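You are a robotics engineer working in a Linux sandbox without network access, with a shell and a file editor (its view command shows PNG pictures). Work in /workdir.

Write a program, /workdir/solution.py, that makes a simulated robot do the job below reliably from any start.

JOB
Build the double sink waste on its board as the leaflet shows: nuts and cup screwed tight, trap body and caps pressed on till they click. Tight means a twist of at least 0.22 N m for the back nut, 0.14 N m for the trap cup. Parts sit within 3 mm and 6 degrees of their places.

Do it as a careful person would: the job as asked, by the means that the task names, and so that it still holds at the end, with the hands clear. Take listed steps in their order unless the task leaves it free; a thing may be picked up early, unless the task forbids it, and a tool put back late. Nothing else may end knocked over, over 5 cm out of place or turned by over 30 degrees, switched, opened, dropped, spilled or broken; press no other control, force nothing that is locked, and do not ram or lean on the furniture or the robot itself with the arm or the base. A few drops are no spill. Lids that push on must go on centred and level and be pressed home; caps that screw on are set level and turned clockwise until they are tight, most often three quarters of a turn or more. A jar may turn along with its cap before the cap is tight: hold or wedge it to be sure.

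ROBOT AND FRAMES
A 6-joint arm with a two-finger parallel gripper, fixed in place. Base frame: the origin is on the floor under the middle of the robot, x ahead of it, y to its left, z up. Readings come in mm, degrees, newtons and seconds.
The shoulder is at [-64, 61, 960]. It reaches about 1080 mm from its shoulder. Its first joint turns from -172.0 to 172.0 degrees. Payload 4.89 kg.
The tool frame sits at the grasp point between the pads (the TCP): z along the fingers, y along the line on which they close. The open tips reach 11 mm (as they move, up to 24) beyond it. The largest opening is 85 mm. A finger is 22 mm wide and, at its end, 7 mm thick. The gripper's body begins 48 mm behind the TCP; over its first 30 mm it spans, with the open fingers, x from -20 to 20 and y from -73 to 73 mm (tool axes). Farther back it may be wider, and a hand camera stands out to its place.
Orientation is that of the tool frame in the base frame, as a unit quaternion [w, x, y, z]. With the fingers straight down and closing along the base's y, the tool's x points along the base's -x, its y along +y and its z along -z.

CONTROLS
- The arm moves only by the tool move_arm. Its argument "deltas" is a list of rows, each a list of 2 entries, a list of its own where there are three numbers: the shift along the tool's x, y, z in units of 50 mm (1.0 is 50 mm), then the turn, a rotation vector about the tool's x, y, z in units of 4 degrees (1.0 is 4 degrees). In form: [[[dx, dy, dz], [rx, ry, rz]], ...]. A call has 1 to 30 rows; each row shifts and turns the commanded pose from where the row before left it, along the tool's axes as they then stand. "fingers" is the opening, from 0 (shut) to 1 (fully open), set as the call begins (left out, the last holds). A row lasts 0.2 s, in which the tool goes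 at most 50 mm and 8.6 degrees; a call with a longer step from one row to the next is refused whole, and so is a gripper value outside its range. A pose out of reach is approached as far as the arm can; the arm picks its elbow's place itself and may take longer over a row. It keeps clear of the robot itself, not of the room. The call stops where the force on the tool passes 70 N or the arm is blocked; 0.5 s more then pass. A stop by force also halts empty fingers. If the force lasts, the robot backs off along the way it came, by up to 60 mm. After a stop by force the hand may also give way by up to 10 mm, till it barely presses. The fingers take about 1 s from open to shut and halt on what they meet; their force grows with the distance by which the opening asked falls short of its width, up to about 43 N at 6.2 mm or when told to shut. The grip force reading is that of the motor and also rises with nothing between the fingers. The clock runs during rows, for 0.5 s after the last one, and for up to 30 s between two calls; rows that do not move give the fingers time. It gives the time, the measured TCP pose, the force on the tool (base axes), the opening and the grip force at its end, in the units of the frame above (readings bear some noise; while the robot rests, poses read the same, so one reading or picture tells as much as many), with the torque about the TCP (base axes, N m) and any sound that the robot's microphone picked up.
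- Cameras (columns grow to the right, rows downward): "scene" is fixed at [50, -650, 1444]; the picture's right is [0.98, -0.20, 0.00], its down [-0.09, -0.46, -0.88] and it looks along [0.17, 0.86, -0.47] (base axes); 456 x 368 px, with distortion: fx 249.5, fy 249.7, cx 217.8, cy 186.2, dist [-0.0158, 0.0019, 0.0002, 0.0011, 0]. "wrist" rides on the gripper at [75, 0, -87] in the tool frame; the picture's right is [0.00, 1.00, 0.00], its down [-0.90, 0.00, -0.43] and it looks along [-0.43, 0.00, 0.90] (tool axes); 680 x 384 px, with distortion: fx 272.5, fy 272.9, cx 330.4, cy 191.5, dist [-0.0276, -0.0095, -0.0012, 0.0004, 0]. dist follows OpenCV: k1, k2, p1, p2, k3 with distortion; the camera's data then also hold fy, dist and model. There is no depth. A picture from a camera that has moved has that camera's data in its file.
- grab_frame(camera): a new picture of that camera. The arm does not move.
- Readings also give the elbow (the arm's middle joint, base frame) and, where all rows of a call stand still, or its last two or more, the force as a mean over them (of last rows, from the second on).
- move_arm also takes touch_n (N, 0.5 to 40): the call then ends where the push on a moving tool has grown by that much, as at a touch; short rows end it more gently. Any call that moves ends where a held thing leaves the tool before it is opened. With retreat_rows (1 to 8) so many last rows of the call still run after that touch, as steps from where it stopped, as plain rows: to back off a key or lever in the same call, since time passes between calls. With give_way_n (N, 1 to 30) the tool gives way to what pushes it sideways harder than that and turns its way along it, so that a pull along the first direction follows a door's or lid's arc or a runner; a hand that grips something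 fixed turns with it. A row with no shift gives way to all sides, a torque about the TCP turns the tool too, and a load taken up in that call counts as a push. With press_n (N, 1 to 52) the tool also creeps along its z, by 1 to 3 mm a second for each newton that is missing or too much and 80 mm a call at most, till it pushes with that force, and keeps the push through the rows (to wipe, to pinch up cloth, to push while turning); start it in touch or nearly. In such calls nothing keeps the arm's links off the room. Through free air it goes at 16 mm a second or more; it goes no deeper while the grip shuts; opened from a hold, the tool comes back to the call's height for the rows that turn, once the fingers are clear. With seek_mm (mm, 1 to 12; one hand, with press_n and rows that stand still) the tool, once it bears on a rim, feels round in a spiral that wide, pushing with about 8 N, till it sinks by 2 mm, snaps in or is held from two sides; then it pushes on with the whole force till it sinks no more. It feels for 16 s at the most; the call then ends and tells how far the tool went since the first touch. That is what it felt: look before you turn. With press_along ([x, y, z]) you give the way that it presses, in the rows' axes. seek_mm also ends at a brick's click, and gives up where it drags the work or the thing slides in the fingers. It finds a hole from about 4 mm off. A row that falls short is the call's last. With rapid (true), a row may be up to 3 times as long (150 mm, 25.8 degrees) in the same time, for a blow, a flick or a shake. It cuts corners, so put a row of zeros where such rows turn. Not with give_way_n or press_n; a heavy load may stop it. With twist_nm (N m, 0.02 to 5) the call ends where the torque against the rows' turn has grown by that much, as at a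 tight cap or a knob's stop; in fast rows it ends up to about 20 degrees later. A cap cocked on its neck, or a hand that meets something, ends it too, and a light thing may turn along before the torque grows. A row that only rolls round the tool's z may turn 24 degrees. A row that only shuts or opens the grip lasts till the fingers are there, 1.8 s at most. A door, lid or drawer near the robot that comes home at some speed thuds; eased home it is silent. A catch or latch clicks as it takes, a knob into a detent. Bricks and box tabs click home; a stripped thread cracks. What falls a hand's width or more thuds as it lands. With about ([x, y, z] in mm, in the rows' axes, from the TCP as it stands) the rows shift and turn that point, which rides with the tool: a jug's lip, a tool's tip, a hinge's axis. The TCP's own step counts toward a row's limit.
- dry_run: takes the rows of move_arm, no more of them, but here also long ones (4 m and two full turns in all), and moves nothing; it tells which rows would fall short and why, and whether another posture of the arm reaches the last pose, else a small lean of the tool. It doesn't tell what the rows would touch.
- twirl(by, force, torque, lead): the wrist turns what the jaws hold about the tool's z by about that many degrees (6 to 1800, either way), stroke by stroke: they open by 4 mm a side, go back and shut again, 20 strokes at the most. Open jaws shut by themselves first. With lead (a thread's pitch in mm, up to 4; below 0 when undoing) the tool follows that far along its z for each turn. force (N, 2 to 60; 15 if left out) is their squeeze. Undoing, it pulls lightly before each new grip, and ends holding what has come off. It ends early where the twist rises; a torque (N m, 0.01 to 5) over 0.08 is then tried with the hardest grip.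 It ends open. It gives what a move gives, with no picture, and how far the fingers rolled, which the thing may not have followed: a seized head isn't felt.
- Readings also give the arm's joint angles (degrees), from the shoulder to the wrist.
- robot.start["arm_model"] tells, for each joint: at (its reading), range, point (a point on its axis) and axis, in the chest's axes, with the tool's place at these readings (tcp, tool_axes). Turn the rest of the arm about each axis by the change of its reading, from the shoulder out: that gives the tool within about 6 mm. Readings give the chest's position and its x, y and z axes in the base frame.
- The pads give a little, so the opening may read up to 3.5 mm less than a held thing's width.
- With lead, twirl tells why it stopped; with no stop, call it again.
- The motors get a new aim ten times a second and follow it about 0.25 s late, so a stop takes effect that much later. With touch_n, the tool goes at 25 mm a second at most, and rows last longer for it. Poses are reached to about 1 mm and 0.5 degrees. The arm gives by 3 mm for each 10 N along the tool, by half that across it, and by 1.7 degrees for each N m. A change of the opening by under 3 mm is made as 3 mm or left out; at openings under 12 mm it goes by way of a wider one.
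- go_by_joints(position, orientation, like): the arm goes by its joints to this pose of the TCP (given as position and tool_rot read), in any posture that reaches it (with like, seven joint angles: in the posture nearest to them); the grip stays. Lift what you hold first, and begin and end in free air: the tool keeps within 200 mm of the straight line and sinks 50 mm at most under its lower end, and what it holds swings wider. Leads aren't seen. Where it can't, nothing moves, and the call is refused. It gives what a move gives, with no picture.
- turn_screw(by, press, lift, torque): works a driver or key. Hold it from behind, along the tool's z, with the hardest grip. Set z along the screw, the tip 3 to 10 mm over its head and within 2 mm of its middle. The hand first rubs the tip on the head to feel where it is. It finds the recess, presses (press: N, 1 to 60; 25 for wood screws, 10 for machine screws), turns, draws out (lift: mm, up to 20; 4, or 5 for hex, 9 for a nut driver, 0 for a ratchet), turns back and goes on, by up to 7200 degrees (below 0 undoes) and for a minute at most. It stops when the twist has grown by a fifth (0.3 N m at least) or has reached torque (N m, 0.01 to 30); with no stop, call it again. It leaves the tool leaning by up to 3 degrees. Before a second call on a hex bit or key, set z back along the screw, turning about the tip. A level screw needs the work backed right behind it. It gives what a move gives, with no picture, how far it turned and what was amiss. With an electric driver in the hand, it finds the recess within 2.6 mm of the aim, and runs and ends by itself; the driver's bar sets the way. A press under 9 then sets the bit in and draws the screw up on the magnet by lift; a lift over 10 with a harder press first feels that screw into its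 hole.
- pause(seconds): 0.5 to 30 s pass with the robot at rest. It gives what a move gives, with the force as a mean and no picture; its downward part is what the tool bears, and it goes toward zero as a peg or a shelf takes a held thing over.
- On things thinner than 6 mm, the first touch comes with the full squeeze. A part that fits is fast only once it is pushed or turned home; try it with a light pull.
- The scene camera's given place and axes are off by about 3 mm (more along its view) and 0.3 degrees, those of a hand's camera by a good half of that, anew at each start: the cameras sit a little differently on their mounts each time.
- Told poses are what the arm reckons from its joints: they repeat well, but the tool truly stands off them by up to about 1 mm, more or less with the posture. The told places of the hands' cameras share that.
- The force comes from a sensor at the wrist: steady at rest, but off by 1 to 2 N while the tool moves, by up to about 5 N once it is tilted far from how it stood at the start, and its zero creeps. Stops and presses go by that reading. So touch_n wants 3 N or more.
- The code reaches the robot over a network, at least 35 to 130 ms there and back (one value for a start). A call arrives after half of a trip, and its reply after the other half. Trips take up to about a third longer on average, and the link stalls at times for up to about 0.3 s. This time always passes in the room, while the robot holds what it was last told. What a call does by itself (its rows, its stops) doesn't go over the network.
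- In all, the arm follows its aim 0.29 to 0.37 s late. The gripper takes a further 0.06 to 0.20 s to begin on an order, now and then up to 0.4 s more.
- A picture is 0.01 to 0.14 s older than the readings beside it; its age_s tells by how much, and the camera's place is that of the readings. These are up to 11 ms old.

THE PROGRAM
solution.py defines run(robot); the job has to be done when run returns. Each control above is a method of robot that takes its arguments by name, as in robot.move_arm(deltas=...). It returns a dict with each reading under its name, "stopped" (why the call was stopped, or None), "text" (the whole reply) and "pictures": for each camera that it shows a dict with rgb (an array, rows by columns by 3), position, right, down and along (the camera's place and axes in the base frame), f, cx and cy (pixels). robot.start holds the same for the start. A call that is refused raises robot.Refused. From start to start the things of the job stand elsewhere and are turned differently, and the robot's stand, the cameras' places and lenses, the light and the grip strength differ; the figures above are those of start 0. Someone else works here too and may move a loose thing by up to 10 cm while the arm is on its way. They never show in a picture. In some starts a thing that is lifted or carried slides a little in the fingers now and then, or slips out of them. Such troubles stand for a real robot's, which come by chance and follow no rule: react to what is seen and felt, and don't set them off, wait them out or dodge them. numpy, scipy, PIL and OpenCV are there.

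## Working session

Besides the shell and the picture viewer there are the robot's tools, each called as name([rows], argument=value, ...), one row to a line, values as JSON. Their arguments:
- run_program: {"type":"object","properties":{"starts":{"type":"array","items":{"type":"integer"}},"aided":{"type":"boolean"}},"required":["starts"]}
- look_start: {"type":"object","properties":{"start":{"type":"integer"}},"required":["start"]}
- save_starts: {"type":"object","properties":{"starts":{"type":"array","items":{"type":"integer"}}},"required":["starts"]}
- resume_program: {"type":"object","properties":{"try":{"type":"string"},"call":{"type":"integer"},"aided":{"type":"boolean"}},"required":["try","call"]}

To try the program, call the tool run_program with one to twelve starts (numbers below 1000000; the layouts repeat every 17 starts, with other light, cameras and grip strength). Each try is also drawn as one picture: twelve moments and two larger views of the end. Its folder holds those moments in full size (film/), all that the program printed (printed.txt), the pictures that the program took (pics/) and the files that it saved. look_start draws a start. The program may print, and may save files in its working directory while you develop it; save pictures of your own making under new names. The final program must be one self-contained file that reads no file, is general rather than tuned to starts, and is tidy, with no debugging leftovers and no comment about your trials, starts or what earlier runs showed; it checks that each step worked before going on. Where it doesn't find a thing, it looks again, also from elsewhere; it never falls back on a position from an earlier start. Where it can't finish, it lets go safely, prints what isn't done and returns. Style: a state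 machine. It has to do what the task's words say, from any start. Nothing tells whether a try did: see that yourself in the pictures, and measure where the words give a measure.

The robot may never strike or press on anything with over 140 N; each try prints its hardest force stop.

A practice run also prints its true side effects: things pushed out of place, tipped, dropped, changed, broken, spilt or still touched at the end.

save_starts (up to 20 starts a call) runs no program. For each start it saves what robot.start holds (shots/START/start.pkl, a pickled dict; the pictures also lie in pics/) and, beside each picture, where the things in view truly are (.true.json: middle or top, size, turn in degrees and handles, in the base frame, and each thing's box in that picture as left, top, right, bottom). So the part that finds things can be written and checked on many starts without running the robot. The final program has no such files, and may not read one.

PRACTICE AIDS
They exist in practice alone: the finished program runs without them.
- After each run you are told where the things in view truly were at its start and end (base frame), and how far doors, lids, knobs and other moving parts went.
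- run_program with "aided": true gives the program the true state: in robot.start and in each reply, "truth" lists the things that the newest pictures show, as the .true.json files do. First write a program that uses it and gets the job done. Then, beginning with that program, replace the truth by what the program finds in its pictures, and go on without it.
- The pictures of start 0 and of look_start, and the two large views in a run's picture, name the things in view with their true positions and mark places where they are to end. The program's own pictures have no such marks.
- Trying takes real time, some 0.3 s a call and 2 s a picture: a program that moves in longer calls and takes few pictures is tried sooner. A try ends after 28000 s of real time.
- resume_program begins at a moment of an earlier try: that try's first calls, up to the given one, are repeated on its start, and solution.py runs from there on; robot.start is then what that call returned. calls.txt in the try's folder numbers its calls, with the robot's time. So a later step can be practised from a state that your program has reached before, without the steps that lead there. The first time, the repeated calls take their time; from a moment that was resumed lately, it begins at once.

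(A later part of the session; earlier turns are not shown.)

View /tmp/a.png

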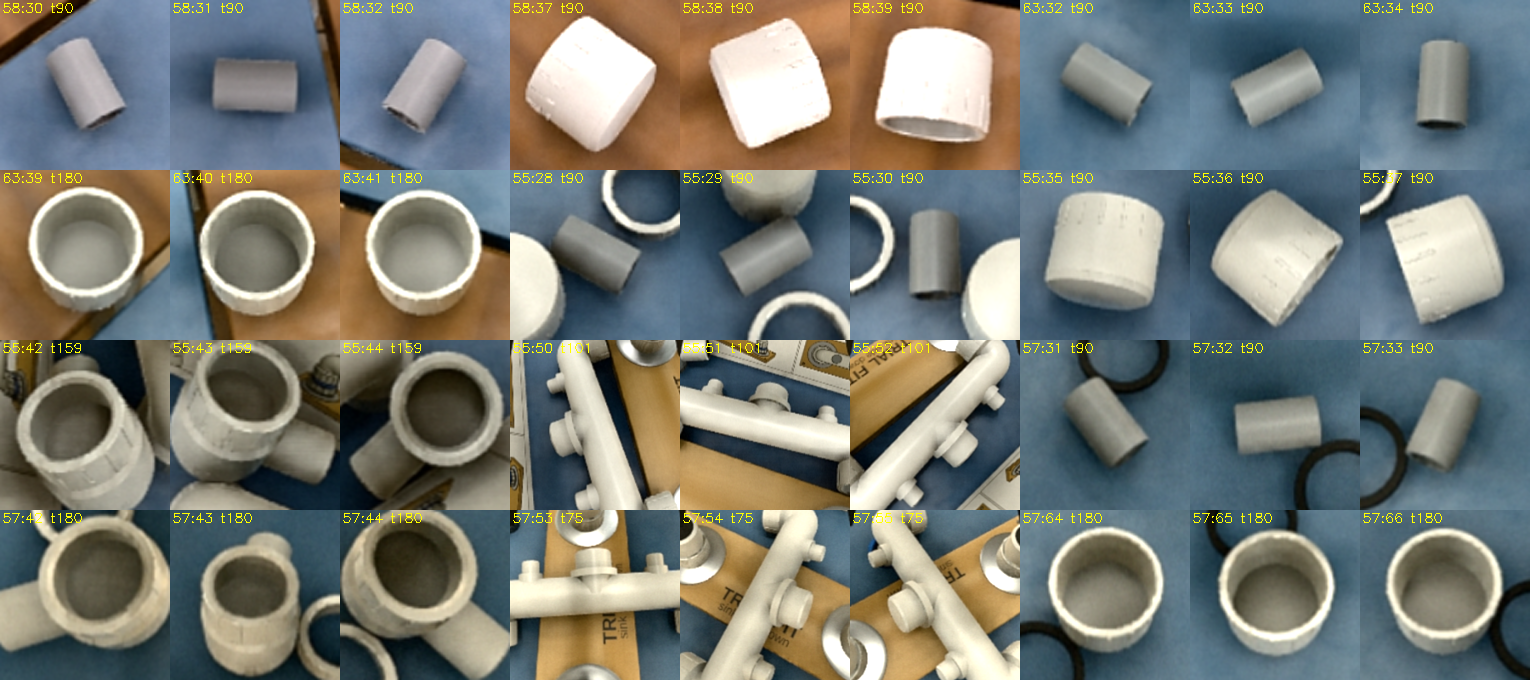

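```bash
cd /workdir; cat dev/build.sh; wc -l src/*.py; cat src/a_arm.py
```

```text
#!/bin/bash
cd /workdir; cat src/*.py > solution.py
if [ "$1" != final ]; then
python - <<'P' >> solution.py
import re
s=open('/workdir/src/e_job.py').read()
s=s[s.index('states: finding'):]
print('\nSTATES=',[n for n in re.findall(r'    def (\w+)\(self\)',s) if n not in ('let_go','rub_down')])
P
cat dev/hook.py >> solution.py; fi
python -c "import ast;ast.parse(open('solution.py').read())"
  245 src/a_arm.py
  196 src/b_view.py
  297 src/c_parts.py
  215 src/d_plan.py
  401 src/e_job.py
 1354 total
"""Builds the double sink waste on its board, in the order of the leaflet.

Lengths are in mm, angles in degrees, forces in N and torques in N m.
"""
from dataclasses import dataclass, field

import cv2
import numpy as np
from scipy import ndimage
from scipy.spatial.transform import Rotation

UP = np.array([0.0, 0.0, 1.0])
FULL_GAP = 85.0
STILL_ROW = [[0, 0, 0], [0, 0, 0]]


class Setback(Exception):
    """A step went wrong in a way that another attempt may mend."""


class Slipped(Setback):
    """The held part has left the fingers."""


class GiveUp(Exception):
    """The job cannot go on."""


# ---------------------------------------------------------------- geometry

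def rotation(vector):
    return Rotation.from_rotvec(np.asarray(vector, float), degrees=True).as_matrix()


def heading(angle):
    """Level unit vector at this angle from the base's x."""
    angle = np.radians(angle)
    return np.stack([np.cos(angle), np.sin(angle), 0 * angle], -1)


def bearing(vector):
    return np.degrees(np.arctan2(vector[1], vector[0]))


def wrap(angle):
    return (angle + 180) % 360 - 180


def unit(vector):
    return vector / np.maximum(np.linalg.norm(vector, axis=-1, keepdims=True), 1e-9)


def at_height(point, z):
    return np.array([point[0], point[1], z], float)


def apart(a, b):
    """Distance on the plan."""
    return float(np.hypot(a[0] - b[0], a[1] - b[1]))


def tip_reach(gap):
    """How far the fingertips stand beyond the TCP at this opening."""
    return np.sqrt(57.15 ** 2 - (gap / 2 - 5) ** 2) - 32.3


def lean_toward(direction, angle):
    """The lean that swings the fingers from straight down toward a direction."""
    return angle * heading(direction - 90)


@dataclass
class Pose:
    """A tool pose: straight down, turned by yaw (not wrapped), then leant by a rotation vector."""
    at: np.ndarray
    yaw: float
    lean: np.ndarray = field(default_factory=lambda: np.zeros(3))

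    @property
    def axes(self):
        return rotation(self.lean) @ rotation(self.yaw * UP) @ np.diag([-1.0, 1.0, -1.0])

    def moved(self, shift=0.0, turn=0.0):
        return Pose(self.at + shift, self.yaw + turn, self.lean)

    def placed(self, at):
        return Pose(np.array(at, float), self.yaw, self.lean)

    def raised_to(self, z):
        return self.placed(at_height(self.at, z))

    def toward(self, other, share):
        return Pose(self.at + share * (other.at - self.at), self.yaw + share * (other.yaw - self.yaw),
                    self.lean + share * (other.lean - self.lean))


# ---------------------------------------------------------------- the arm

class Linkage:
    """The arm's dimensions: what it can reach, and where its links then are."""
    ROLL_LIMIT = 170.0

    def __init__(self, start):
        model = start["arm_model"]
        point, axis = np.array(model["point"]), np.array(model["axis"])
        self.hub = np.array(start["chest position"]) + point[0]
        self.upper_arm = np.linalg.norm(np.cross(point[3] - point[1], axis[1]))
        self.forearm = np.linalg.norm(np.cross(point[4] - point[3], axis[1]))
        self.side_step = (point[5] - point[0]) @ axis[1]
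        self.wrist = abs((point[6] - point[5]) @ axis[5])
        self.hand = (np.array(model["tcp"]) - point[5]) @ axis[6]

    def azimuth(self, point):
        return bearing(point - self.hub)

    def swing(self, point):
        """Angle of the first joint that puts the wrist over this point."""
        return self.azimuth(point) - np.degrees(np.arcsin(min(1.0, self.side_step / apart(point, self.hub))))

    def _wrist(self, pose):
        axes = pose.axes
        centre = pose.at - self.hand * axes[:, 2]
        side = heading(self.swing(centre) + 90)
        ahead = unit(np.cross(axes[:, 2], side))
        roll = np.degrees(np.arctan2(ahead @ axes[:, 1], -ahead @ axes[:, 0]))
        nominal = self.swing(centre) - pose.yaw
        knuckle = centre - self.wrist * ahead
        return centre, knuckle, knuckle - self.side_step * side, nominal + wrap(roll - nominal)

    def spare_reach(self, pose):
        return self.upper_arm + self.forearm - np.linalg.norm(self._wrist(pose)[2] - self.hub)

    def can_reach(self, pose, margin=6.0):
        return self.spare_reach(pose) >= margin and abs(self._wrist(pose)[3]) <= self.ROLL_LIMIT

    def within_reach(self, pose, margin=6.0):
        """The pose, drawn in toward the robot as far as is needed."""
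        while self.spare_reach(pose) < margin and apart(pose.at, self.hub) > 350:
            pose = pose.moved(-2 * heading(self.azimuth(pose.at)))
        return pose

    def balls(self, pose, gap):
        """Balls (x, y, z, radius) that cover the hand, its camera, the wrist and the forearm."""
        half, tip = gap / 2, tip_reach(gap)
        hand = [(0, 0, -63, 20), (0, 0, -115, 42), (0, 0, -170, 45), (75, 0, -100, 20)]
        for side in (-1, 1):
            hand += [(x, side * (half + 4), tip - back, 4.5) for x in (-7, 0, 7) for back in (4, 14)]
            hand += [(0, side * (half + 8), tip - 24, 10), (0, side * (half + 17), tip - 48, 14),
                     (0, side * 27, -63, 20), (0, side * 53, -63, 20), (75, side * 40, -100, 20)]
        hand = np.array(hand, float)
        hand[:, :3] = pose.at + hand[:, :3] @ pose.axes.T
        centre, knuckle, end, _ = self._wrist(pose)
        links = [(*centre, 58), (*knuckle, 58)]
        links += [(*(knuckle + share * (end - knuckle)), 66) for share in (0.5, 1.0)]
        links += [(*(end + share * (self.hub - end)), 58) for share in (0.07, 0.14, 0.21)]
        return np.vstack([hand, links])


class Arm:
    """Absolute moves made of the robot's relative rows, which act on the commanded pose."""

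    def __init__(self, robot):
        self.robot = robot
        self.linkage = Linkage(robot.start)
        self.holding = self.clicked = False
        self._read(robot.start)
        self.aim = self.pose

    def _read(self, reply):
        w, x, y, z = reply["tool_rot"]
        self.axes = Rotation.from_quat([x, y, z, w]).as_matrix()
        swing = np.cross(self.axes[:, 2], UP)
        lean = unit(swing) * np.degrees(np.arctan2(np.linalg.norm(swing), -self.axes[2, 2]))
        nominal = reply["joint angles"][0] - reply["joint angles"][-1]
        yaw = nominal + wrap(bearing(-rotation(-lean) @ self.axes[:, 0]) - nominal)
        self.pose = Pose(np.array(reply["position"], float), yaw, lean)
        self.force = np.array(reply.get("mean force", reply["force"]), float)
        self.twist = reply["moment"][2]
        self.gap = reply["finger_gap"]
        self.stopped = reply["stopped"] or ""
        self.fell_short = any(key.startswith("out of reach") for key in reply)
        self._listen(reply)

    def _listen(self, reply):
        self.clicked = self.clicked or any(word in str(reply.get("heard", "")) for word in ("snap", "click"))

    def _send(self, rows, gap=None, **options):
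        if gap is not None:
            options["fingers"] = float(np.clip(gap / FULL_GAP, 0, 1))
        self._read(self.robot.move_arm(deltas=rows, **options))
        if self.holding and "left the tool" in self.stopped:
            self.holding = False
            self.aim = self.pose
            raise Slipped("the part slipped out of the fingers")

    def move(self, *goals, step=45.0, turn=8.0, **options):
        """Goes through the goals in straight lines. Tells whether it came to the end unstopped."""
        path = [self.aim]
        for goal in goals:
            start = path[-1]
            angle = np.hypot(goal.yaw - start.yaw, np.linalg.norm(goal.lean - start.lean))
            count = int(max(1, np.ceil(np.linalg.norm(goal.at - start.at) / step), np.ceil(angle / turn)))
            path += [start.toward(goal, (k + 1) / count) for k in range(count)]
        for first in range(0, len(path) - 1, 30):
            leg = path[first:first + 31]
            rows = [[(a.axes.T @ (b.at - a.at) / 50).tolist(),
                     (Rotation.from_matrix(a.axes.T @ b.axes).as_rotvec(degrees=True) / 4).tolist()]
                    for a, b in zip(leg, leg[1:])]
            self._send(rows, **options)
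            if "left the tool" in self.stopped:
                self.aim = self.pose
                return self.move(goals[-1], step=step, turn=turn, **options)
            if self.stopped or self.fell_short:
                self._aim_after_stop(leg[0], leg[-1])
                return False
            self.aim = leg[-1]
        self._trim_aim("press_n" in options)
        return True

    def _aim_after_stop(self, start, end):
        line = end.at - start.at
        if "row's line" in self.stopped and line @ line > 0.01:
            self.aim = start.toward(end, np.clip((self.pose.at - start.at) @ line / (line @ line), 0, 1))
        else:
            self.aim = self.pose

    def _trim_aim(self, pressed):
        """Keeps the reckoned aim from drifting away from the robot's own."""
        if pressed:
            self.aim = self.aim.raised_to(self.pose.at[2] - 0.5 * self.force[2])
        elif np.linalg.norm(self.force) < 2 + np.linalg.norm(self.pose.lean) / 15:
            far = np.linalg.norm(self.pose.at - self.aim.at) > 1.6
            self.aim = self.aim.toward(self.pose, 0.2)
            if far:
                self.aim = self.aim.placed(self.pose.at)

    def set_gap(self, gap):
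        self.holding = self.holding and gap == 0
        self._send([STILL_ROW] * 2, gap=gap)

    def picture(self):
        reply = self.robot.grab_frame(camera="wrist")
        self._listen(reply)
        return reply["pictures"]["wrist"]
```

```bash
cd /workdir; cat src/b_view.py
```

```text
# ---------------------------------------------------------------- pictures

class View:
    """One picture with its camera. mount holds the wrist camera's error: a shift and a turn in tool axes."""

    def __init__(self, picture, pose=None, gap=FULL_GAP, mount=np.zeros(6)):
        self.rgb = picture["rgb"].astype(np.float32)
        self.focal = np.array([picture["f"], picture["fy"]])
        self.middle = np.array([picture["cx"], picture["cy"]])
        self.distortion = picture["dist"]
        self.told_eye = np.array(picture["position"], float)
        self.told_axes = np.array([picture["right"], picture["down"], picture["along"]], float).T
        self.tool_axes = np.eye(3) if pose is None else pose.axes
        self.pose = pose
        self.images = {}
        self.remount(mount)
        self.clear = np.ones(self.rgb.shape[:2], np.float32)
        if pose is not None:
            self._mask_fingers(gap)

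    def remount(self, mount):
        self.eye = self.told_eye + self.tool_axes @ mount[:3]
        self.axes = rotation(self.tool_axes @ mount[3:]) @ self.told_axes

    def _mask_fingers(self, gap):
        half, tip = gap / 2, tip_reach(gap)
        outlines = ([(11, half - 0.5, tip), (11, half + 8, tip), (11, half - 0.5, tip - 40), (11, half + 8, tip - 40)],
                    [(10, half, tip - 6), (10, half + 12, tip - 6), (13, half, tip - 50), (13, half + 18, tip - 50)],
                    [(13, half, tip - 40), (13, half + 32, tip - 40), (14, half - 3, -75), (14, 75, -70)])
        for outline in outlines:
            for side in (-1, 1):
                corners = np.array([(way * x, side * y, z) for x, y, z in outline for way in (-1, 1)])
                pixels = self.project(self.pose.at + corners @ self.tool_axes.T, 0.1)
                cv2.fillConvexPoly(self.clear, cv2.convexHull(pixels.astype(np.int32)), 0)
        self.clear[-20:] = 0
        self.clear = cv2.erode(self.clear, np.ones((3, 3)))

    def project(self, points, field_of_view=0.5):
        """Pixels of these points; those far off the camera's axis land outside the picture."""
        local = (points - self.eye) @ self.axes
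        depth = np.maximum(local[..., 2], field_of_view * np.linalg.norm(local, axis=-1))
        x, y = local[..., 0] / depth, local[..., 1] / depth
        k1, k2, p1, p2, k3 = self.distortion
        r2 = np.minimum(x * x + y * y, 2.5)
        gain = 1 + r2 * (k1 + r2 * (k2 + r2 * k3))
        bent = np.stack([x * gain + 2 * p1 * x * y + p2 * (r2 + 2 * x * x),
                         y * gain + p1 * (r2 + 2 * y * y) + 2 * p2 * x * y], -1)
        return bent * self.focal + self.middle

    def sees(self, pixels):
        return sample(self.clear, pixels) > 0.99


def sample(image, pixels):
    """The image's values at an array of pixels; zero outside."""
    maps = pixels.astype(np.float32).reshape(-1, pixels.shape[-2], 2)
    return cv2.remap(image, maps, None, cv2.INTER_LINEAR).reshape(pixels.shape[:-1] + image.shape[2:])


def plan_grid(middle, half_width, cell, z):
    """A level square of points round middle."""
    steps = np.arange(-half_width, half_width + cell / 2, cell)
    x, y = np.meshgrid(middle[0] + steps, middle[1] + steps, indexing="ij")
    return np.stack([x, y, np.full_like(x, z)], -1)


def ring_kernel(inner, outer, cell):
    radius = np.linalg.norm(plan_grid((0, 0), cell * np.ceil(outer / cell), cell, 0), axis=-1)
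    kernel = ((radius >= inner) & (radius <= outer)).astype(np.float32)
    return kernel / kernel.sum()


def peaks(score, spacing, count):
    """Indices of the highest local maxima, best first."""
    found = np.argwhere((score == ndimage.maximum_filter(score, spacing)) & (score > 0))
    return [tuple(index) for index in found[np.argsort(-score[tuple(found.T)])[:count]]]


def find_edges(image, view, pixels, normals, search):
    """Along each outward normal: how far off the image falls most steeply, and by how much."""
    offsets = np.arange(-search - 2.5, search + 2.6, 0.5)
    probes = pixels[:, None] + offsets[:, None] * normals[:, None]
    fall = -ndimage.gaussian_filter1d(sample(image, probes), 1.6, axis=1, order=1, mode="nearest")
    seen = ndimage.minimum_filter1d(view.sees(probes), 9, axis=1)
    summit = (fall >= np.roll(fall, 1, 1)) & (fall > np.roll(fall, -1, 1)) & seen & (abs(offsets) <= search)
    merit = np.where(summit, fall * (1 - 0.5 * (offsets / search) ** 2), 0)
    best, rows = np.clip(merit.argmax(1), 1, len(offsets) - 2), np.arange(len(pixels))
    before, here, after = fall[rows, best - 1], fall[rows, best], fall[rows, best + 1]
    between = np.clip(0.5 * (before - after) / np.minimum(before - 2 * here + after, -1e-9), -1, 1)
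    return offsets[best] + 0.5 * between, np.where(merit[rows, best] > 0, 6 * here, 0), seen[:, len(offsets) // 2]


def fit_edges(contours, guess, spread, searches):
    """Moves the parameters till the model's contours lie on the pictures' edges.

    contours(parameters) lists (view, image, least contrast, trace); trace(parameters) gives the pixels of
    contour points and their outward normals. spread is how far each parameter may stray from the guess.
    Returns the parameters and, for each contour, the share of its visible points that lie on an edge.
    """
    guess, spread = np.array(guess, float), np.array(spread, float)
    values, shares = guess.copy(), []
    for search in searches:
        slopes, misses, shares = [], [], []
        for view, image, contrast, trace in contours(values):
            pixels, normals = trace(values)
            miss, strength, seen = find_edges(image, view, pixels, normals, search)
            good = seen & (strength > contrast)
            slope = [((trace(values + 0.05 * nudge)[0] - pixels) * normals).sum(1) / 0.05
                     for nudge in np.eye(len(values))]
            trace(values)
            slopes.append(np.array(slope).T[good])
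            misses.append(miss[good])
            shares.append((int((good & (abs(miss) < 1.3)).sum()), int(seen.sum())))
        if not slopes:
            break
        slope, miss, change = np.vstack(slopes), np.concatenate(misses), np.zeros(len(values))
        for scale in (search, search / 2, search / 4, search / 4):
            weight = 1 / (1 + ((miss - slope @ change) / max(scale, 0.6)) ** 2) ** 2
            change = np.linalg.solve((slope.T * weight) @ slope + np.diag(1 / spread ** 2),
                                     (slope.T * weight) @ miss + (guess - values) / spread ** 2)
        values = values + change
    for view, image, contrast, trace in contours(values):
        trace(values)
    return values, shares


def trace_points(view, points, along, outward):
    """Pixels and outward normals of contour points, given their tangents and outward directions."""
    pixels = view.project(points)
    tangent = unit(view.project(points + 0.1 * along) - pixels)
    normals = tangent[:, ::-1] * (1, -1)
    return pixels, normals * np.sign(((view.project(points + 0.1 * outward) - pixels) * normals).sum(1))[:, None]


# ---------------------------------------------------------------- the board

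USUAL_TABLE_HEIGHT = 720.0
WASTE_SPACING, WASTE_HEIGHT, SHOULDER_HEIGHT = 220.0, 75.0, 47.0
BORE_RADIUS = 16.0


def table_direction(pictures, hub):
    """Azimuth of the blue work table in the first pictures, or None."""
    grid = plan_grid(hub, 1000, 10, USUAL_TABLE_HEIGHT)
    blue = np.zeros(grid.shape[:2], bool)
    for picture in pictures.values():
        view = View(picture)
        colour = sample(view.rgb, view.project(grid)) + 5
        blue |= (colour[..., 2] > 1.2 * colour[..., 0]) & (colour[..., 2] > 40)
    radius = np.linalg.norm((grid - hub)[..., :2], axis=-1)
    blue = ndimage.binary_opening(blue & (radius > 400) & (radius < 1000), np.ones((5, 5)))
    return bearing(unit((grid - hub)[blue][:, :2]).sum(0)) if blue.sum() > 200 else None


def spot_wastes(view):
    """Tops of the two wastes: black bores of the right size and spacing with wood between. None if not seen."""
    cell = 2.0
    grid = plan_grid(view.pose.at, 520, cell, USUAL_TABLE_HEIGHT + WASTE_HEIGHT)
    pixels = view.project(grid)
    shade = np.log(sample(view.rgb.mean(2), pixels) + 15)
    seen = cv2.erode(view.sees(pixels).astype(np.uint8), np.ones((19, 19)))
    score = cv2.filter2D(shade, -1, ring_kernel(17, 25, cell)) - cv2.filter2D(shade, -1, ring_kernel(0, 13, cell))
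    spots = peaks(score * seen, 21, 8)
    best, best_score = None, 0.6
    for k, first in enumerate(spots):
        for second in spots[:k]:
            scale = WASTE_SPACING / apart(grid[first], grid[second])
            tops = view.eye + scale * (np.array([grid[first], grid[second]]) - view.eye)
            between = tops[0] + np.linspace(0.35, 0.65, 15)[:, None] * (tops[1] - tops[0]) - 57 * UP
            red, _, blue = sample(view.rgb, view.project(between)).T
            merit = min(score[first], score[second]) - abs(np.log(scale))
            if 0.8 < scale < 1.25 and (red > 1.5 * blue).mean() > 0.3 and merit > best_score:
                best, best_score = tops, merit
    return best


def calibrate(views, tops):
    """Fits the wastes' tops and the camera's mounting error to the bores' rims in all these views."""
    angles = np.arange(0, 360, 9.0)

    def contours(_):
        def rim(view, k):
            def trace(values):
                view.remount(values[6:12])
                centre = at_height(values[2 * k:2 * k + 2], values[4])
                return trace_points(view, centre + values[5] * heading(angles), heading(angles + 90), heading(angles))
            return trace
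        return [(view, -view.rgb.mean(2), 20, rim(view, k)) for view in views for k in (0, 1)]

    guess = [*tops[0][:2], *tops[1][:2], tops[0][2], BORE_RADIUS] + [0.0] * 6
    spread = [20, 20, 20, 20, 20, 0.5, 2, 2, 0.01, 0.2, 0.2, 0.2]
    values, shares = fit_edges(contours, guess, spread, (14, 10, 6, 3, 2, 2))
    hit, seen = np.sum(shares, 0)
    return np.array([at_height(values[:2], values[4]), at_height(values[2:4], values[4])]), values[6:], hit / max(seen, 1)
```

```bash
cd /workdir; cat src/c_parts.py
```

```text
# ---------------------------------------------------------------- the parts

@dataclass(frozen=True)
class Rod:
    """A cylinder in a part's frame, whose origin is under the part's axis. With no length it is a ball."""
    start: tuple
    end: tuple
    radius: float
    bore: float = 0.0

    def holds(self, points):
        """Which of these points lie in the rod's material."""
        span, offset = np.subtract(self.end, self.start), points - self.start
        along = offset @ unit(span)
        radius = np.linalg.norm(offset - along[..., None] * unit(span), axis=-1)
        return (radius <= self.radius) & (radius >= self.bore) & (along >= 0) & (along <= np.linalg.norm(span))

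    def pierced(self, eye, points):
        """Which sight lines from the eye through these points pass through the rod."""
        start, span, rays = np.array(self.start), np.subtract(self.end, self.start), points - eye
        if not span.any():
            return np.linalg.norm(np.cross(start - eye, unit(rays)), axis=1) < self.radius - 0.05
        axis = unit(span)
        ends = np.sort(np.outer([(start - eye) @ axis, (start + span - eye) @ axis], 1 / (rays @ axis + 1e-9)), 0)
        offset, across = np.cross(eye - start, axis), np.cross(rays, axis)
        nearest = np.clip(-(across @ offset) / ((across ** 2).sum(1) + 1e-9), *ends)
        return np.linalg.norm(offset + nearest[:, None] * across, axis=1) < self.radius - 0.05

    def outline(self, eye, spacing):
        """Rows of point, tangent and outward direction along the outline that the eye sees."""
        start, end = np.array(self.start, float), np.array(self.end, float)
        ball = self.start == self.end
        axis = unit(eye - start if ball else end - start)
        second = unit(np.cross(axis, (1, 0, 0) if ball else eye - start))
        first = np.cross(second, axis)
        distance, rows = (eye - start) @ first, []
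        for radius, way in ((self.radius, 1), (self.bore, -1)):
            angles = np.linspace(0, 2 * np.pi, int(2 * np.pi * radius / spacing), endpoint=False)[:, None]
            radial = np.cos(angles) * first + np.sin(angles) * second
            if ball:
                sine = radius / np.linalg.norm(eye - start)
                rim = start + radius * (sine * axis + np.sqrt(max(0, 1 - sine ** 2)) * radial)
                return np.stack([rim, np.cross(axis, radial), radial], 1)
            wall_seen = way * (distance * np.cos(angles[:, 0]) - radius) > 0
            for centre, face in ((start, -axis), (end, axis)):
                edge = radial[wall_seen != ((eye - centre) @ face > 0)]
                rows.append(np.stack([centre + radius * edge, np.cross(axis, edge), way * edge], 1))
        if distance > self.radius:
            line = np.linspace(start, end, int(np.linalg.norm(end - start) / spacing) + 2)[1:-1]
            for angle in np.arccos(self.radius / distance) * np.array([-1, 1]):
                radial = np.cos(angle) * first + np.sin(angle) * second
                rows.append(np.stack(np.broadcast_arrays(line + self.radius * radial, axis, radial), 1))
        return np.concatenate(rows)


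def post(radius, low, high, x=0.0, **options):
    return Rod((x, 0, low), (x, 0, high), radius, **options)


@dataclass(frozen=True)
class Kind:
    """A kind of part. It is gripped where it is width across, with the fingertips at grip_level."""
    name: str
    count: int
    colour: str
    rods: tuple
    height: float
    radius: float
    width: float
    grip_level: float
    period: float = 0.0


def pipe_half(side):
    elbow = [post(20.3, z, z, side * x) for x, z in ((95, 46), (102.5, 44), (108, 38.5), (110, 31))]
    return (post(25.3, 2, 23.3, side * 110), post(8.9, 60, 84.5, side * 68), *elbow)


GASKET = Kind("gasket", 2, "black", (post(29.8, 0, 7.7, bore=23.5),), 8, 29, 7.5, 2.0)
NUT = Kind("back nut", 2, "white", (post(29.5, 2, 14.7, bore=23.3),), 15, 29, 57.5, 4.0)
SEAL = Kind("seal ring", 2, "blue", (post(26, 0, 7.9, bore=20.1),), 8, 26, 51, 2.0)
CAP = Kind("blanking cap", 2, "grey", (post(13.5, 16.9, 17.2),), 18, 13.5, 27, 4.0)
TUBE = Kind("dip tube", 1, "hollow", (post(14.2, 45.8, 46.1, bore=11),), 46, 14, 28, 32.0)
CUP = Kind("trap cup", 1, "white", (post(29.1, 1.5, 45.5),), 49, 29, 58.3, 25.0)
BODY = Kind("trap body", 1, "white",
            (post(28.9, 24, 56.5), post(26, 1.3, 24), post(25.1, 56.5, 68.3), Rod((20, 0, 41.5), (57.3, 0, 41.5), 15)),
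            68, 29, 49.5, 59.0, 360)
PIPE = Kind("twin pipe", 1, "white",
            (Rod((-95, 0, 46), (95, 0, 46), 20.3), post(19.2, 60, 91), *pipe_half(-1), *pipe_half(1)),
            92, 25, 39, 75.0, 180)
KINDS = (PIPE, BODY, CUP, GASKET, SEAL, NUT, CAP, TUBE)
WASTE = Kind("waste", 2, "white", (post(42, 0, 22), post(23, 22, 47), post(19.5, 47, 75)), 75, 42, 39, 60.0)
BOARD_LENGTH, BOARD_DEPTH, BOARD_HEIGHT = 330.0, 104.0, 18.0


@dataclass(eq=False)
class Part:
    kind: Kind
    foot: np.ndarray
    yaw: float = 0.0

    def to_base(self, points):
        return self.foot + np.asarray(points, float) @ rotation(self.yaw * UP).T

    def from_base(self, points):
        return (points - self.foot) @ rotation(self.yaw * UP)

    def pillars(self):
        """Upright cylinders (x, y, top, radius) that cover the part."""
        pillars = []
        for rod in self.kind.rods:
            start, end = self.to_base([rod.start, rod.end])
            if rod.start[2] != rod.end[2]:
                pillars.append((*end, rod.radius))
            else:
                count = 2 + int(apart(start, end) / 15)
                pillars += [(*(point + rod.radius * UP), rod.radius) for point in np.linspace(start, end, count)]
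        return np.array(pillars)


def outline(rods, eye, spacing=4.0):
    """The outline of several rods together."""
    pieces = []
    for rod in rods:
        rows = rod.outline(eye, spacing)
        for other in rods:
            if other is not rod:
                rows = rows[~other.pierced(eye, rows[:, 0])]
        pieces.append(rows)
    return np.concatenate(pieces)


def ramp(values, low, high):
    return np.clip((values - low) / (high - low), 0, 1)


class Palette:
    """Turns pictures into images in which parts of one colour stand out, whatever the light."""
    CONTRAST = {"white": 0.14, "hollow": 0.1, "grey": 0.1, "blue": 0.15, "black": 0.12}

    def __init__(self, view, board_points):
        colours = view.rgb[view.clear > 0]
        self.table = np.median(colours[colours[:, 2] > 1.1 * colours[:, 0]], 0).astype(np.float32)
        wood = sample(view.rgb, view.project(board_points)) / self.table
        self.wood = float(np.percentile(self._warmth(wood[:, 0], wood[:, 2]), 70))

    @staticmethod
    def _warmth(red, blue):
        return (red - blue) / (red + blue + 0.3)

    def image(self, view, name):
        """A colour's name gives its contrast image; with ' area', the likelihood of such a part at each pixel."""
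        if not view.images:
            red, green, blue = np.moveaxis(view.rgb / self.table, 2, 0)
            warmth, light = self._warmth(red, blue) / self.wood, (green + blue) / 2
            white = np.minimum(warmth, 1.9 * (1 - warmth))
            black = ramp(-light, -0.55, -0.3)
            pale = np.maximum(ramp(white, 0.1, 0.28), ramp(-light, -0.35, -0.25))
            view.images = {"white": white, "white area": pale,
                           "hollow": red - blue, "hollow area": np.maximum(pale, ramp(-light, -0.75, -0.5)),
                           "grey": red - blue, "grey area": pale,
                           "blue": blue - red, "blue area": ramp(blue - red, 0.15, 0.45),
                           "black": -light, "black area": black,
                           "not table": ramp(warmth, 0.15, 0.3)}
        return view.images[name]

    def on_plan(self, views, name, grid):
        """For each point of the grid, the least value that the image has there in any view; -1 if unseen."""
        least = np.full(grid.shape[:2], 2, np.float32)
        for view in views:
            pixels = view.project(grid)
            least = np.where(view.sees(pixels), np.minimum(least, sample(self.image(view, name), pixels)), least)
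        return np.where(least > 1.5, -1, least)


def fit_outline(guess, views, palette, others, searches, spread):
    """The part moved onto its outline, with the numbers of outline points that lie on an edge and that are in view."""
    kind = guess.kind

    def contours(values):
        part, listed = Part(kind, values[:3], values[3]), []
        for view in views:
            rows = outline(kind.rods, part.from_base(view.eye))
            for other in others:
                if apart(other.foot, part.foot) < 300:
                    eye, points = other.from_base(view.eye), other.from_base(part.to_base(rows[:, 0]))
                    rows = rows[~np.any([rod.pierced(eye, points) for rod in other.kind.rods], 0)]

            def trace(values, view=view, rows=rows):
                turned = rows @ rotation(values[3] * UP).T
                pixels, normals = trace_points(view, turned[:, 0] + values[:3], turned[:, 1], turned[:, 2])
                return pixels + values[4] * normals, normals
            if len(rows) and view.sees(trace(values)[0]).sum() > 5:
                listed.append((view, palette.image(view, kind.colour), palette.CONTRAST[kind.colour], trace))
        return listed

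    spread = (*spread[:3], spread[3] if kind.period else 0.01, 0.25)
    values, shares = fit_edges(contours, [*guess.foot, guess.yaw, 0.0], spread, searches)
    return (Part(kind, values[:3], values[3]), *np.sum(shares + [(0, 0)], 0))


def fit_part(guess, views, palette, others=(), searches=(8, 5, 3, 2), spread=(15, 15, 0.01, 15)):
    """Fits a part's place to the views. Returns the part and the share of its outline that was found."""
    part, hit, seen = fit_outline(guess, views, palette, others, searches, spread)
    if part.kind is BODY:
        turned = [fit_outline(Part(BODY, part.foot, yaw), views, palette, others, (7, 3), (0.3, 0.3, 0.01, 8))
                  for yaw in range(-180, 180, 12)]
        best = max(turned, key=lambda fit: 2 * fit[1] - fit[2])[0]
        part, hit, seen = fit_outline(best, views, palette, others, searches, spread)
    return part, hit / max(seen, 20)


def match(plan, inside, outside):
    """How much better the plan is filled under inside than under outside, with the pattern at each place."""
    def mean(image, kernel):
        return cv2.filter2D(image, -1, kernel.astype(np.float32) / kernel.sum(), borderType=cv2.BORDER_CONSTANT)
    return mean(np.maximum(plan, 0), inside) - mean(np.where(plan < 0, 0.3, plan).astype(np.float32), outside)


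def guess_places(kind, views, palette, middle, half_width, count):
    """Places round middle where the views hint at a part of this kind standing at middle's height."""
    cell = 2.5
    level = (kind.rods[0].start[2] + kind.rods[0].end[2]) / 2
    grid = plan_grid(middle, half_width, cell, middle[2] + level)
    plan = palette.on_plan(views, kind.colour + " area", grid)
    extent = max(np.hypot(*rod.end[:2]) + rod.radius for rod in kind.rods) + 10
    patch = plan_grid((0, 0), cell * np.ceil(extent / cell), cell, level)
    yaws, scores = np.arange(0, kind.period or 1, 5 if kind is PIPE else 15), []
    for yaw in yaws:
        inside = np.any([rod.holds(patch @ rotation(yaw * UP)) for rod in kind.rods], 0)
        if kind.colour == "hollow":
            inside = ndimage.binary_fill_holes(inside)
        margin = cell * ndimage.distance_transform_edt(~inside)
        scores.append(match(plan, inside, (margin > 3) & (margin < 9)))
    best = np.max(scores, 0)
    return [Part(kind, at_height(grid[index], middle[2]), yaws[np.argmax([score[index] for score in scores])])
            for index in peaks(best - 0.25, 9, count)]


def overlap(part, other):
    """How deep two parts' plans reach into each other; below zero, the room between them."""
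    mine, theirs = part.pillars(), other.pillars()
    distance = np.linalg.norm(mine[:, None, :2] - theirs[:, :2], axis=-1)
    return (mine[:, None, 3] + theirs[:, 3] - distance).max()


def find_parts(kind, views, palette, middle, half_width, known, is_open, least=0.3):
    """Parts of this kind on open places round middle that are none of the known ones, with their shares, best first."""
    def is_known(part, others):
        return any(overlap(part, other) > 8 for other in others if other.kind is not WASTE or kind is not PIPE)

    guesses = [guess for guess in guess_places(kind, views, palette, middle, half_width, 150)
               if is_open(guess.foot) and not is_known(guess, known)]
    fits = []
    for guess in guesses[:kind.count + 6]:
        near = sorted((view for view in views if view.sees(view.project(guess.foot[None]))[0]),
                      key=lambda view: np.linalg.norm(view.eye - guess.foot))[:4]
        part, hit, seen = fit_outline(guess, near, palette, known, (6, 4, 2, 2), (15, 15, 0.01, 15))
        fits.append((part, hit / max(seen, 20)))
    found = []
    for part, share in sorted(fits, key=lambda fit: -fit[1]):
        if share >= least and not is_known(part, known + [other for other, _ in found]):
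            found.append((part, share))
    return found


def find_leaflet(views, palette, middle, back):
    """Upright cylinders that cover the leaflet, which leans back behind the board; none if it is not seen."""
    cell, half_width = 4.0, 210.0
    grid = plan_grid(middle + 200 * heading(back), 400, cell, middle[2] + 5)
    plan = palette.on_plan(views, "not table", grid)
    best_score, best = 0.35, None
    for yaw in back + np.arange(-15, 16, 1.5):
        depth, width = np.moveaxis(plan_grid((0, 0), 252, cell, 0) @ rotation(yaw * UP), 2, 0)[:2]
        inside = (depth > 0) & (depth < 40) & (abs(width) < half_width)
        before = (depth > -14) & (depth < -2) & (abs(width) < half_width)
        beside = (depth > 0) & (depth < 40) & (abs(abs(width) - half_width - 15) < 13)
        score = (match(plan, inside, before) + match(plan, inside, beside)) / 2
        score[(grid - middle) @ heading(back) < 90] = 0
        if score.max() > best_score:
            best_score, best = score.max(), (grid[np.unravel_index(score.argmax(), score.shape)], yaw)
    if best is None:
        return np.zeros((0, 4))
    foot, yaw = best
    return np.array([(*(foot + (depth + 8) * heading(yaw) + width * heading(yaw + 90) + (1.96 * depth + 12) * UP), 10)
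                     for depth in np.linspace(0, 128, 12) for width in np.linspace(-203, 203, 30)])


def find_table_edge(views, palette, middle):
    """The outline of the table's top on the plan, as far as it is seen."""
    grid = plan_grid(middle, 640, 8, middle[2])
    plan = palette.on_plan(views, "not table", grid)
    bare = (plan >= 0) & (plan < 0.1) & (palette.on_plan(views, "black area", grid) < 0.1)
    labels, _ = ndimage.label(ndimage.binary_opening(bare, np.ones((3, 3))))
    largest = np.bincount(labels[labels > 0]).argmax()
    return cv2.convexHull(grid[labels == largest][:, :2].astype(np.float32))
```

```bash
cd /workdir; cat src/d_plan.py
```

```text
# ---------------------------------------------------------------- planning

PAD_HALF_WIDTH = 11.0
GASKET_WALL = 25.0
ROOM_ROUND_PART = 13.5


@dataclass(frozen=True)
class Fit:
    """How a kind of part goes on. Levels are those of its foot above the table."""
    kind: Kind
    sides: tuple        # its seats, along the board from the middle
    home: float         # level when it is home
    rest: float         # level at which it first comes to rest
    entry: float        # level at which it passes the top of what it goes on
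    feel_gap: float     # opening at which the fingertips land on its top
    push: float = 0.0
    clicks: bool = False
    torque: float = 0.0


LEAFLET = (Fit(GASKET, (-110, 110), 22, 73.5, 75, 50),
           Fit(NUT, (-110, 110), 30, 36.5, 75, 50, torque=0.5),
           Fit(SEAL, (-110, 110), 47, 47, 75, 43, push=12),
           Fit(PIPE, (0,), 55, 55, 75, 28, push=20),
           Fit(CAP, (-68, 68), 126, 127, 140, 13, push=22, clicks=True),
           Fit(BODY, (0,), 126, 127.3, 147, 39, push=32, clicks=True),
           Fit(TUBE, (0,), 174, 174, 194, 18, push=15),
           Fit(CUP, (0,), 182, 189, 220, 20, torque=0.33))


@dataclass(eq=False)
class Grip:
    """A part, and the tool's pose at which the fingers hold it there."""
    part: Part
    pose: Pose

    def pose_for(self, foot, turn=0.0):
        """The tool's pose that brings the part to this foot, turned by so much."""
        turned = rotation(turn * UP)
        return Pose(foot + turned @ (self.pose.at - self.part.foot), self.pose.yaw + turn, turned @ self.pose.lean)

    def part_at(self, pose):
        turn = pose.yaw - self.pose.yaw
        return Part(self.part.kind, pose.at + rotation(turn * UP) @ (self.part.foot - self.pose.at), self.part.yaw + turn)


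def grip_pose(part, yaw, lean=0.0):
    """The pose that grips the part. A leaning hand has its camera on top and grips near the pads' lower corner."""
    kind = part.kind
    pose = Pose(np.zeros(3), yaw, lean_toward(yaw + 180, lean))
    corner = pose.axes @ (-PAD_HALF_WIDTH, 0, tip_reach(kind.width))
    inset = min(PAD_HALF_WIDTH, 2 / np.tan(np.radians(lean + 0.01)))
    aside = GASKET_WALL if kind is GASKET else 0
    return pose.placed(part.foot + kind.grip_level * UP - corner + inset * heading(yaw) + aside * heading(yaw + 90))


def hover(pose, kind):
    """The pose from which the fingers go down round a part."""
    return pose.moved((kind.height - kind.grip_level + 22) * UP)


def clearance(balls, pillars):
    beside = np.linalg.norm(balls[:, None, :2] - pillars[:, :2], axis=-1) - pillars[:, 3]
    above = balls[:, None, 2] - pillars[:, 2]
    distance = np.where((beside > 0) & (above > 0), np.hypot(beside, above), np.maximum(beside, above))
    return (distance - balls[:, None, 3]).min()


class Scene:
    """What is known to stand on the table, and the moves that keep clear of it."""

    def __init__(self, linkage, tops):
        self.linkage = linkage
        self.table = tops[0][2] - WASTE_HEIGHT
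        self.middle = at_height(tops.mean(0), self.table)
        outward = linkage.azimuth(self.middle)
        self.back = outward + wrap(2 * (bearing(tops[1] - tops[0]) + 90 - outward)) / 2
        self.wastes = [Part(WASTE, at_height(top, self.table)) for top in tops]
        self.built, self.loose = list(self.wastes), []
        self.board = np.array([(*self.point(depth * (BOARD_DEPTH / 2 - radius), side * (BOARD_LENGTH / 2 - radius),
                                            BOARD_HEIGHT), radius + 1)
                               for radius, depths, sides in ((20, 5, 20), (4, 2, 41), (4, 13, 2))
                               for depth in np.linspace(-1, 1, depths) for side in np.linspace(-1, 1, sides)])
        self.leaflet = self.blocked = np.zeros((0, 4))
        self.edge = None

    def point(self, depth=0.0, side=0.0, level=0.0):
        return self.middle + depth * heading(self.back) + side * heading(self.back + 90) + level * UP

    def seat(self, fit, side):
        return Part(fit.kind, self.point(0, side, fit.home), self.back + (90 if fit.kind is PIPE else 0))

    def parts(self, but=None):
        return [part for part in self.built + self.loose if part is not but]

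    def missing(self, kind):
        return kind.count - sum(part.kind is kind for part in self.parts())

    def pillars(self, but=None):
        return np.vstack([self.board, self.leaflet] + [part.pillars() for part in self.parts(but)])

    def mark_blocked(self, part):
        """Notes that something unknown stands under this part."""
        self.blocked = np.vstack([self.blocked, part.pillars() * (1, 1, 0, 1) + (0, 0, part.foot[2], 20)])

    def room_to_edge(self, point):
        return cv2.pointPolygonTest(self.edge, (float(point[0]), float(point[1])), True)

    def is_open(self, point):
        """Whether this point lies on the table, and not under the leaflet."""
        return self.room_to_edge(point) > 0 and not (np.linalg.norm(self.leaflet[:, :2] - point[:2], axis=1) < 12).any()

    def in_the_way(self, part):
        """Whether a loose part stands where the hand has yet to work round a waste."""
        if sum(built.kind is SEAL for built in self.built) == SEAL.count:
            return False
        nuts = [Part(NUT, waste.foot + 30 * UP) for waste in self.wastes]
        hands = [self.linkage.balls(grip_pose(nut, yaw), 72) for nut in nuts for yaw in range(0, 360, 20)]
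        return clearance(np.vstack(hands), part.pillars()) < 5

    def yaws_at(self, point, spacing=10):
        return self.linkage.swing(point) + np.arange(-160, 161, spacing)

    def plan_grip(self, part, seat=None, leans=(0,)):
        """Yaw and lean of a grip with room round the hand, from which the seat can be reached; or None."""
        kind, pillars = part.kind, self.pillars(but=part)
        outward = self.linkage.azimuth(part.foot)
        for lean in leans:
            if lean:
                yaws = [outward + way * 180 + skew for way in (-1, 1) for skew in range(-50, 51, 5)]
            elif kind is PIPE:
                yaws = [part.yaw + 90 + half_turn for half_turn in range(-540, 541, 180)]
            else:
                yaws = self.yaws_at(part.foot)
            options = []
            for yaw in yaws:
                pose = grip_pose(part, yaw, lean)
                if not all(self.linkage.can_reach(stop, 6 if lean < 45 else 2) for stop in (pose, hover(pose, kind))):
                    continue
                if seat and kind.period and not self.turns_to(Grip(part, pose), seat):
                    continue
                room = clearance(self.linkage.balls(pose, kind.width + ROOM_ROUND_PART), pillars)
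                options.append((min(room, 25) - abs(wrap(yaw - outward - 180 * bool(lean))) / 40, room, yaw))
            if options and max(options)[1] > (8 if lean else 1):
                return max(options)[2], lean
        return None

    def turns_to(self, grip, seat):
        """The turns of the hand with which it can bring the gripped part to its seat."""
        period = seat.kind.period or 20
        first = (seat.yaw - grip.part.yaw) % period if seat.kind.period else 0
        return [turn for turn in first + np.arange(-360, 360, period)
                if self.linkage.can_reach(grip.pose_for(seat.foot + 50 * UP, turn))]

    def plan_turn(self, grip, seat):
        """The turn that leaves the hand enough room at the seat, with the least turning."""
        pillars = np.vstack([self.leaflet] + [part.pillars() for part in self.parts(but=grip.part)
                                              if apart(part.foot, seat.foot) > 5])

        def merit(turn):
            balls = self.linkage.balls(grip.pose_for(seat.foot, turn), seat.kind.width + ROOM_ROUND_PART)
            return min(clearance(balls, pillars), 15) - abs(turn) / 100
        return max(self.turns_to(grip, seat), key=merit)

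    def plan_spot(self, grip):
        """Foot and turn for the nearest free place on the table from which the part is easy to take; or None."""
        part, kind, linkage = grip.part, grip.part.kind, self.linkage
        pillars = np.vstack([self.pillars(but=part), self.blocked])
        points = plan_grid(self.middle, 480, 15, self.table).reshape(-1, 3)
        points = [foot for foot in points[np.argsort(np.linalg.norm(points - part.foot, axis=1))]
                  if self.room_to_edge(foot) > 60 and 450 < apart(foot, linkage.hub) < 880]
        for room in (38, 25, 12):
            for foot in points:
                swing = linkage.swing(foot) - linkage.swing(part.foot)
                for turn in (0, -45, 45, -90, 90) if kind is PIPE else (swing,):
                    spot, pose = Part(kind, foot, part.yaw + turn), grip.pose_for(foot, turn)
                    plan = spot.pillars() * (1, 1, 0, 1)
                    if (clearance(plan, pillars) > room and min(map(self.room_to_edge, plan)) > 55
                            and linkage.can_reach(pose) and not self.in_the_way(spot)
                            and clearance(linkage.balls(pose, kind.width + ROOM_ROUND_PART), pillars) > 10):
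                        return foot, turn
        return None

    def plan_route(self, start, goal, gap, grip=None):
        """Poses that lead up from start, across at a height that clears everything, and down to the goal."""
        pillars = self.pillars(but=grip and grip.part)

        def needed_rise(pose):
            shapes = self.linkage.balls(pose, gap)
            shapes[:, 2] -= shapes[:, 3]
            if grip:
                load = grip.part_at(pose)
                shapes = np.vstack([shapes, load.pillars() * (1, 1, 0, 1) + (0, 0, load.foot[2], 0)])
            near = np.linalg.norm(shapes[:, None, :2] - pillars[:, :2], axis=-1) < shapes[:, None, 3] + pillars[:, 3] + 14
            return np.max((pillars[:, 2] + 14 - shapes[:, None, 2])[near], initial=0)

        def route_through(stops):
            z = max(start.at[2], goal.at[2])
            while True:
                route = [self.linkage.within_reach(stop.raised_to(z)) for stop in stops]
                rise = max(needed_rise(a.toward(b, share)) for a, b in zip(route, route[1:])
                           for share in np.linspace(0, 1, 2 + int(apart(a.at, b.at) / 20 + abs(a.yaw - b.yaw) / 15)))
                if rise < 1 or z > self.table + 400:
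                    return route
                z += min(rise, 60)

        route = route_through([start, goal])
        if route[0].at[2] > max(start.at[2], goal.at[2], self.table + 150) + 30:
            half_way = start.toward(goal, 0.5)
            detours = [route_through([start, half_way.moved(-distance * heading(self.back)), goal])
                       for distance in (100, 200)]
            route = min([route] + detours, key=lambda route: route[0].at[2] + 10 * len(route))
        return route + [goal]
```

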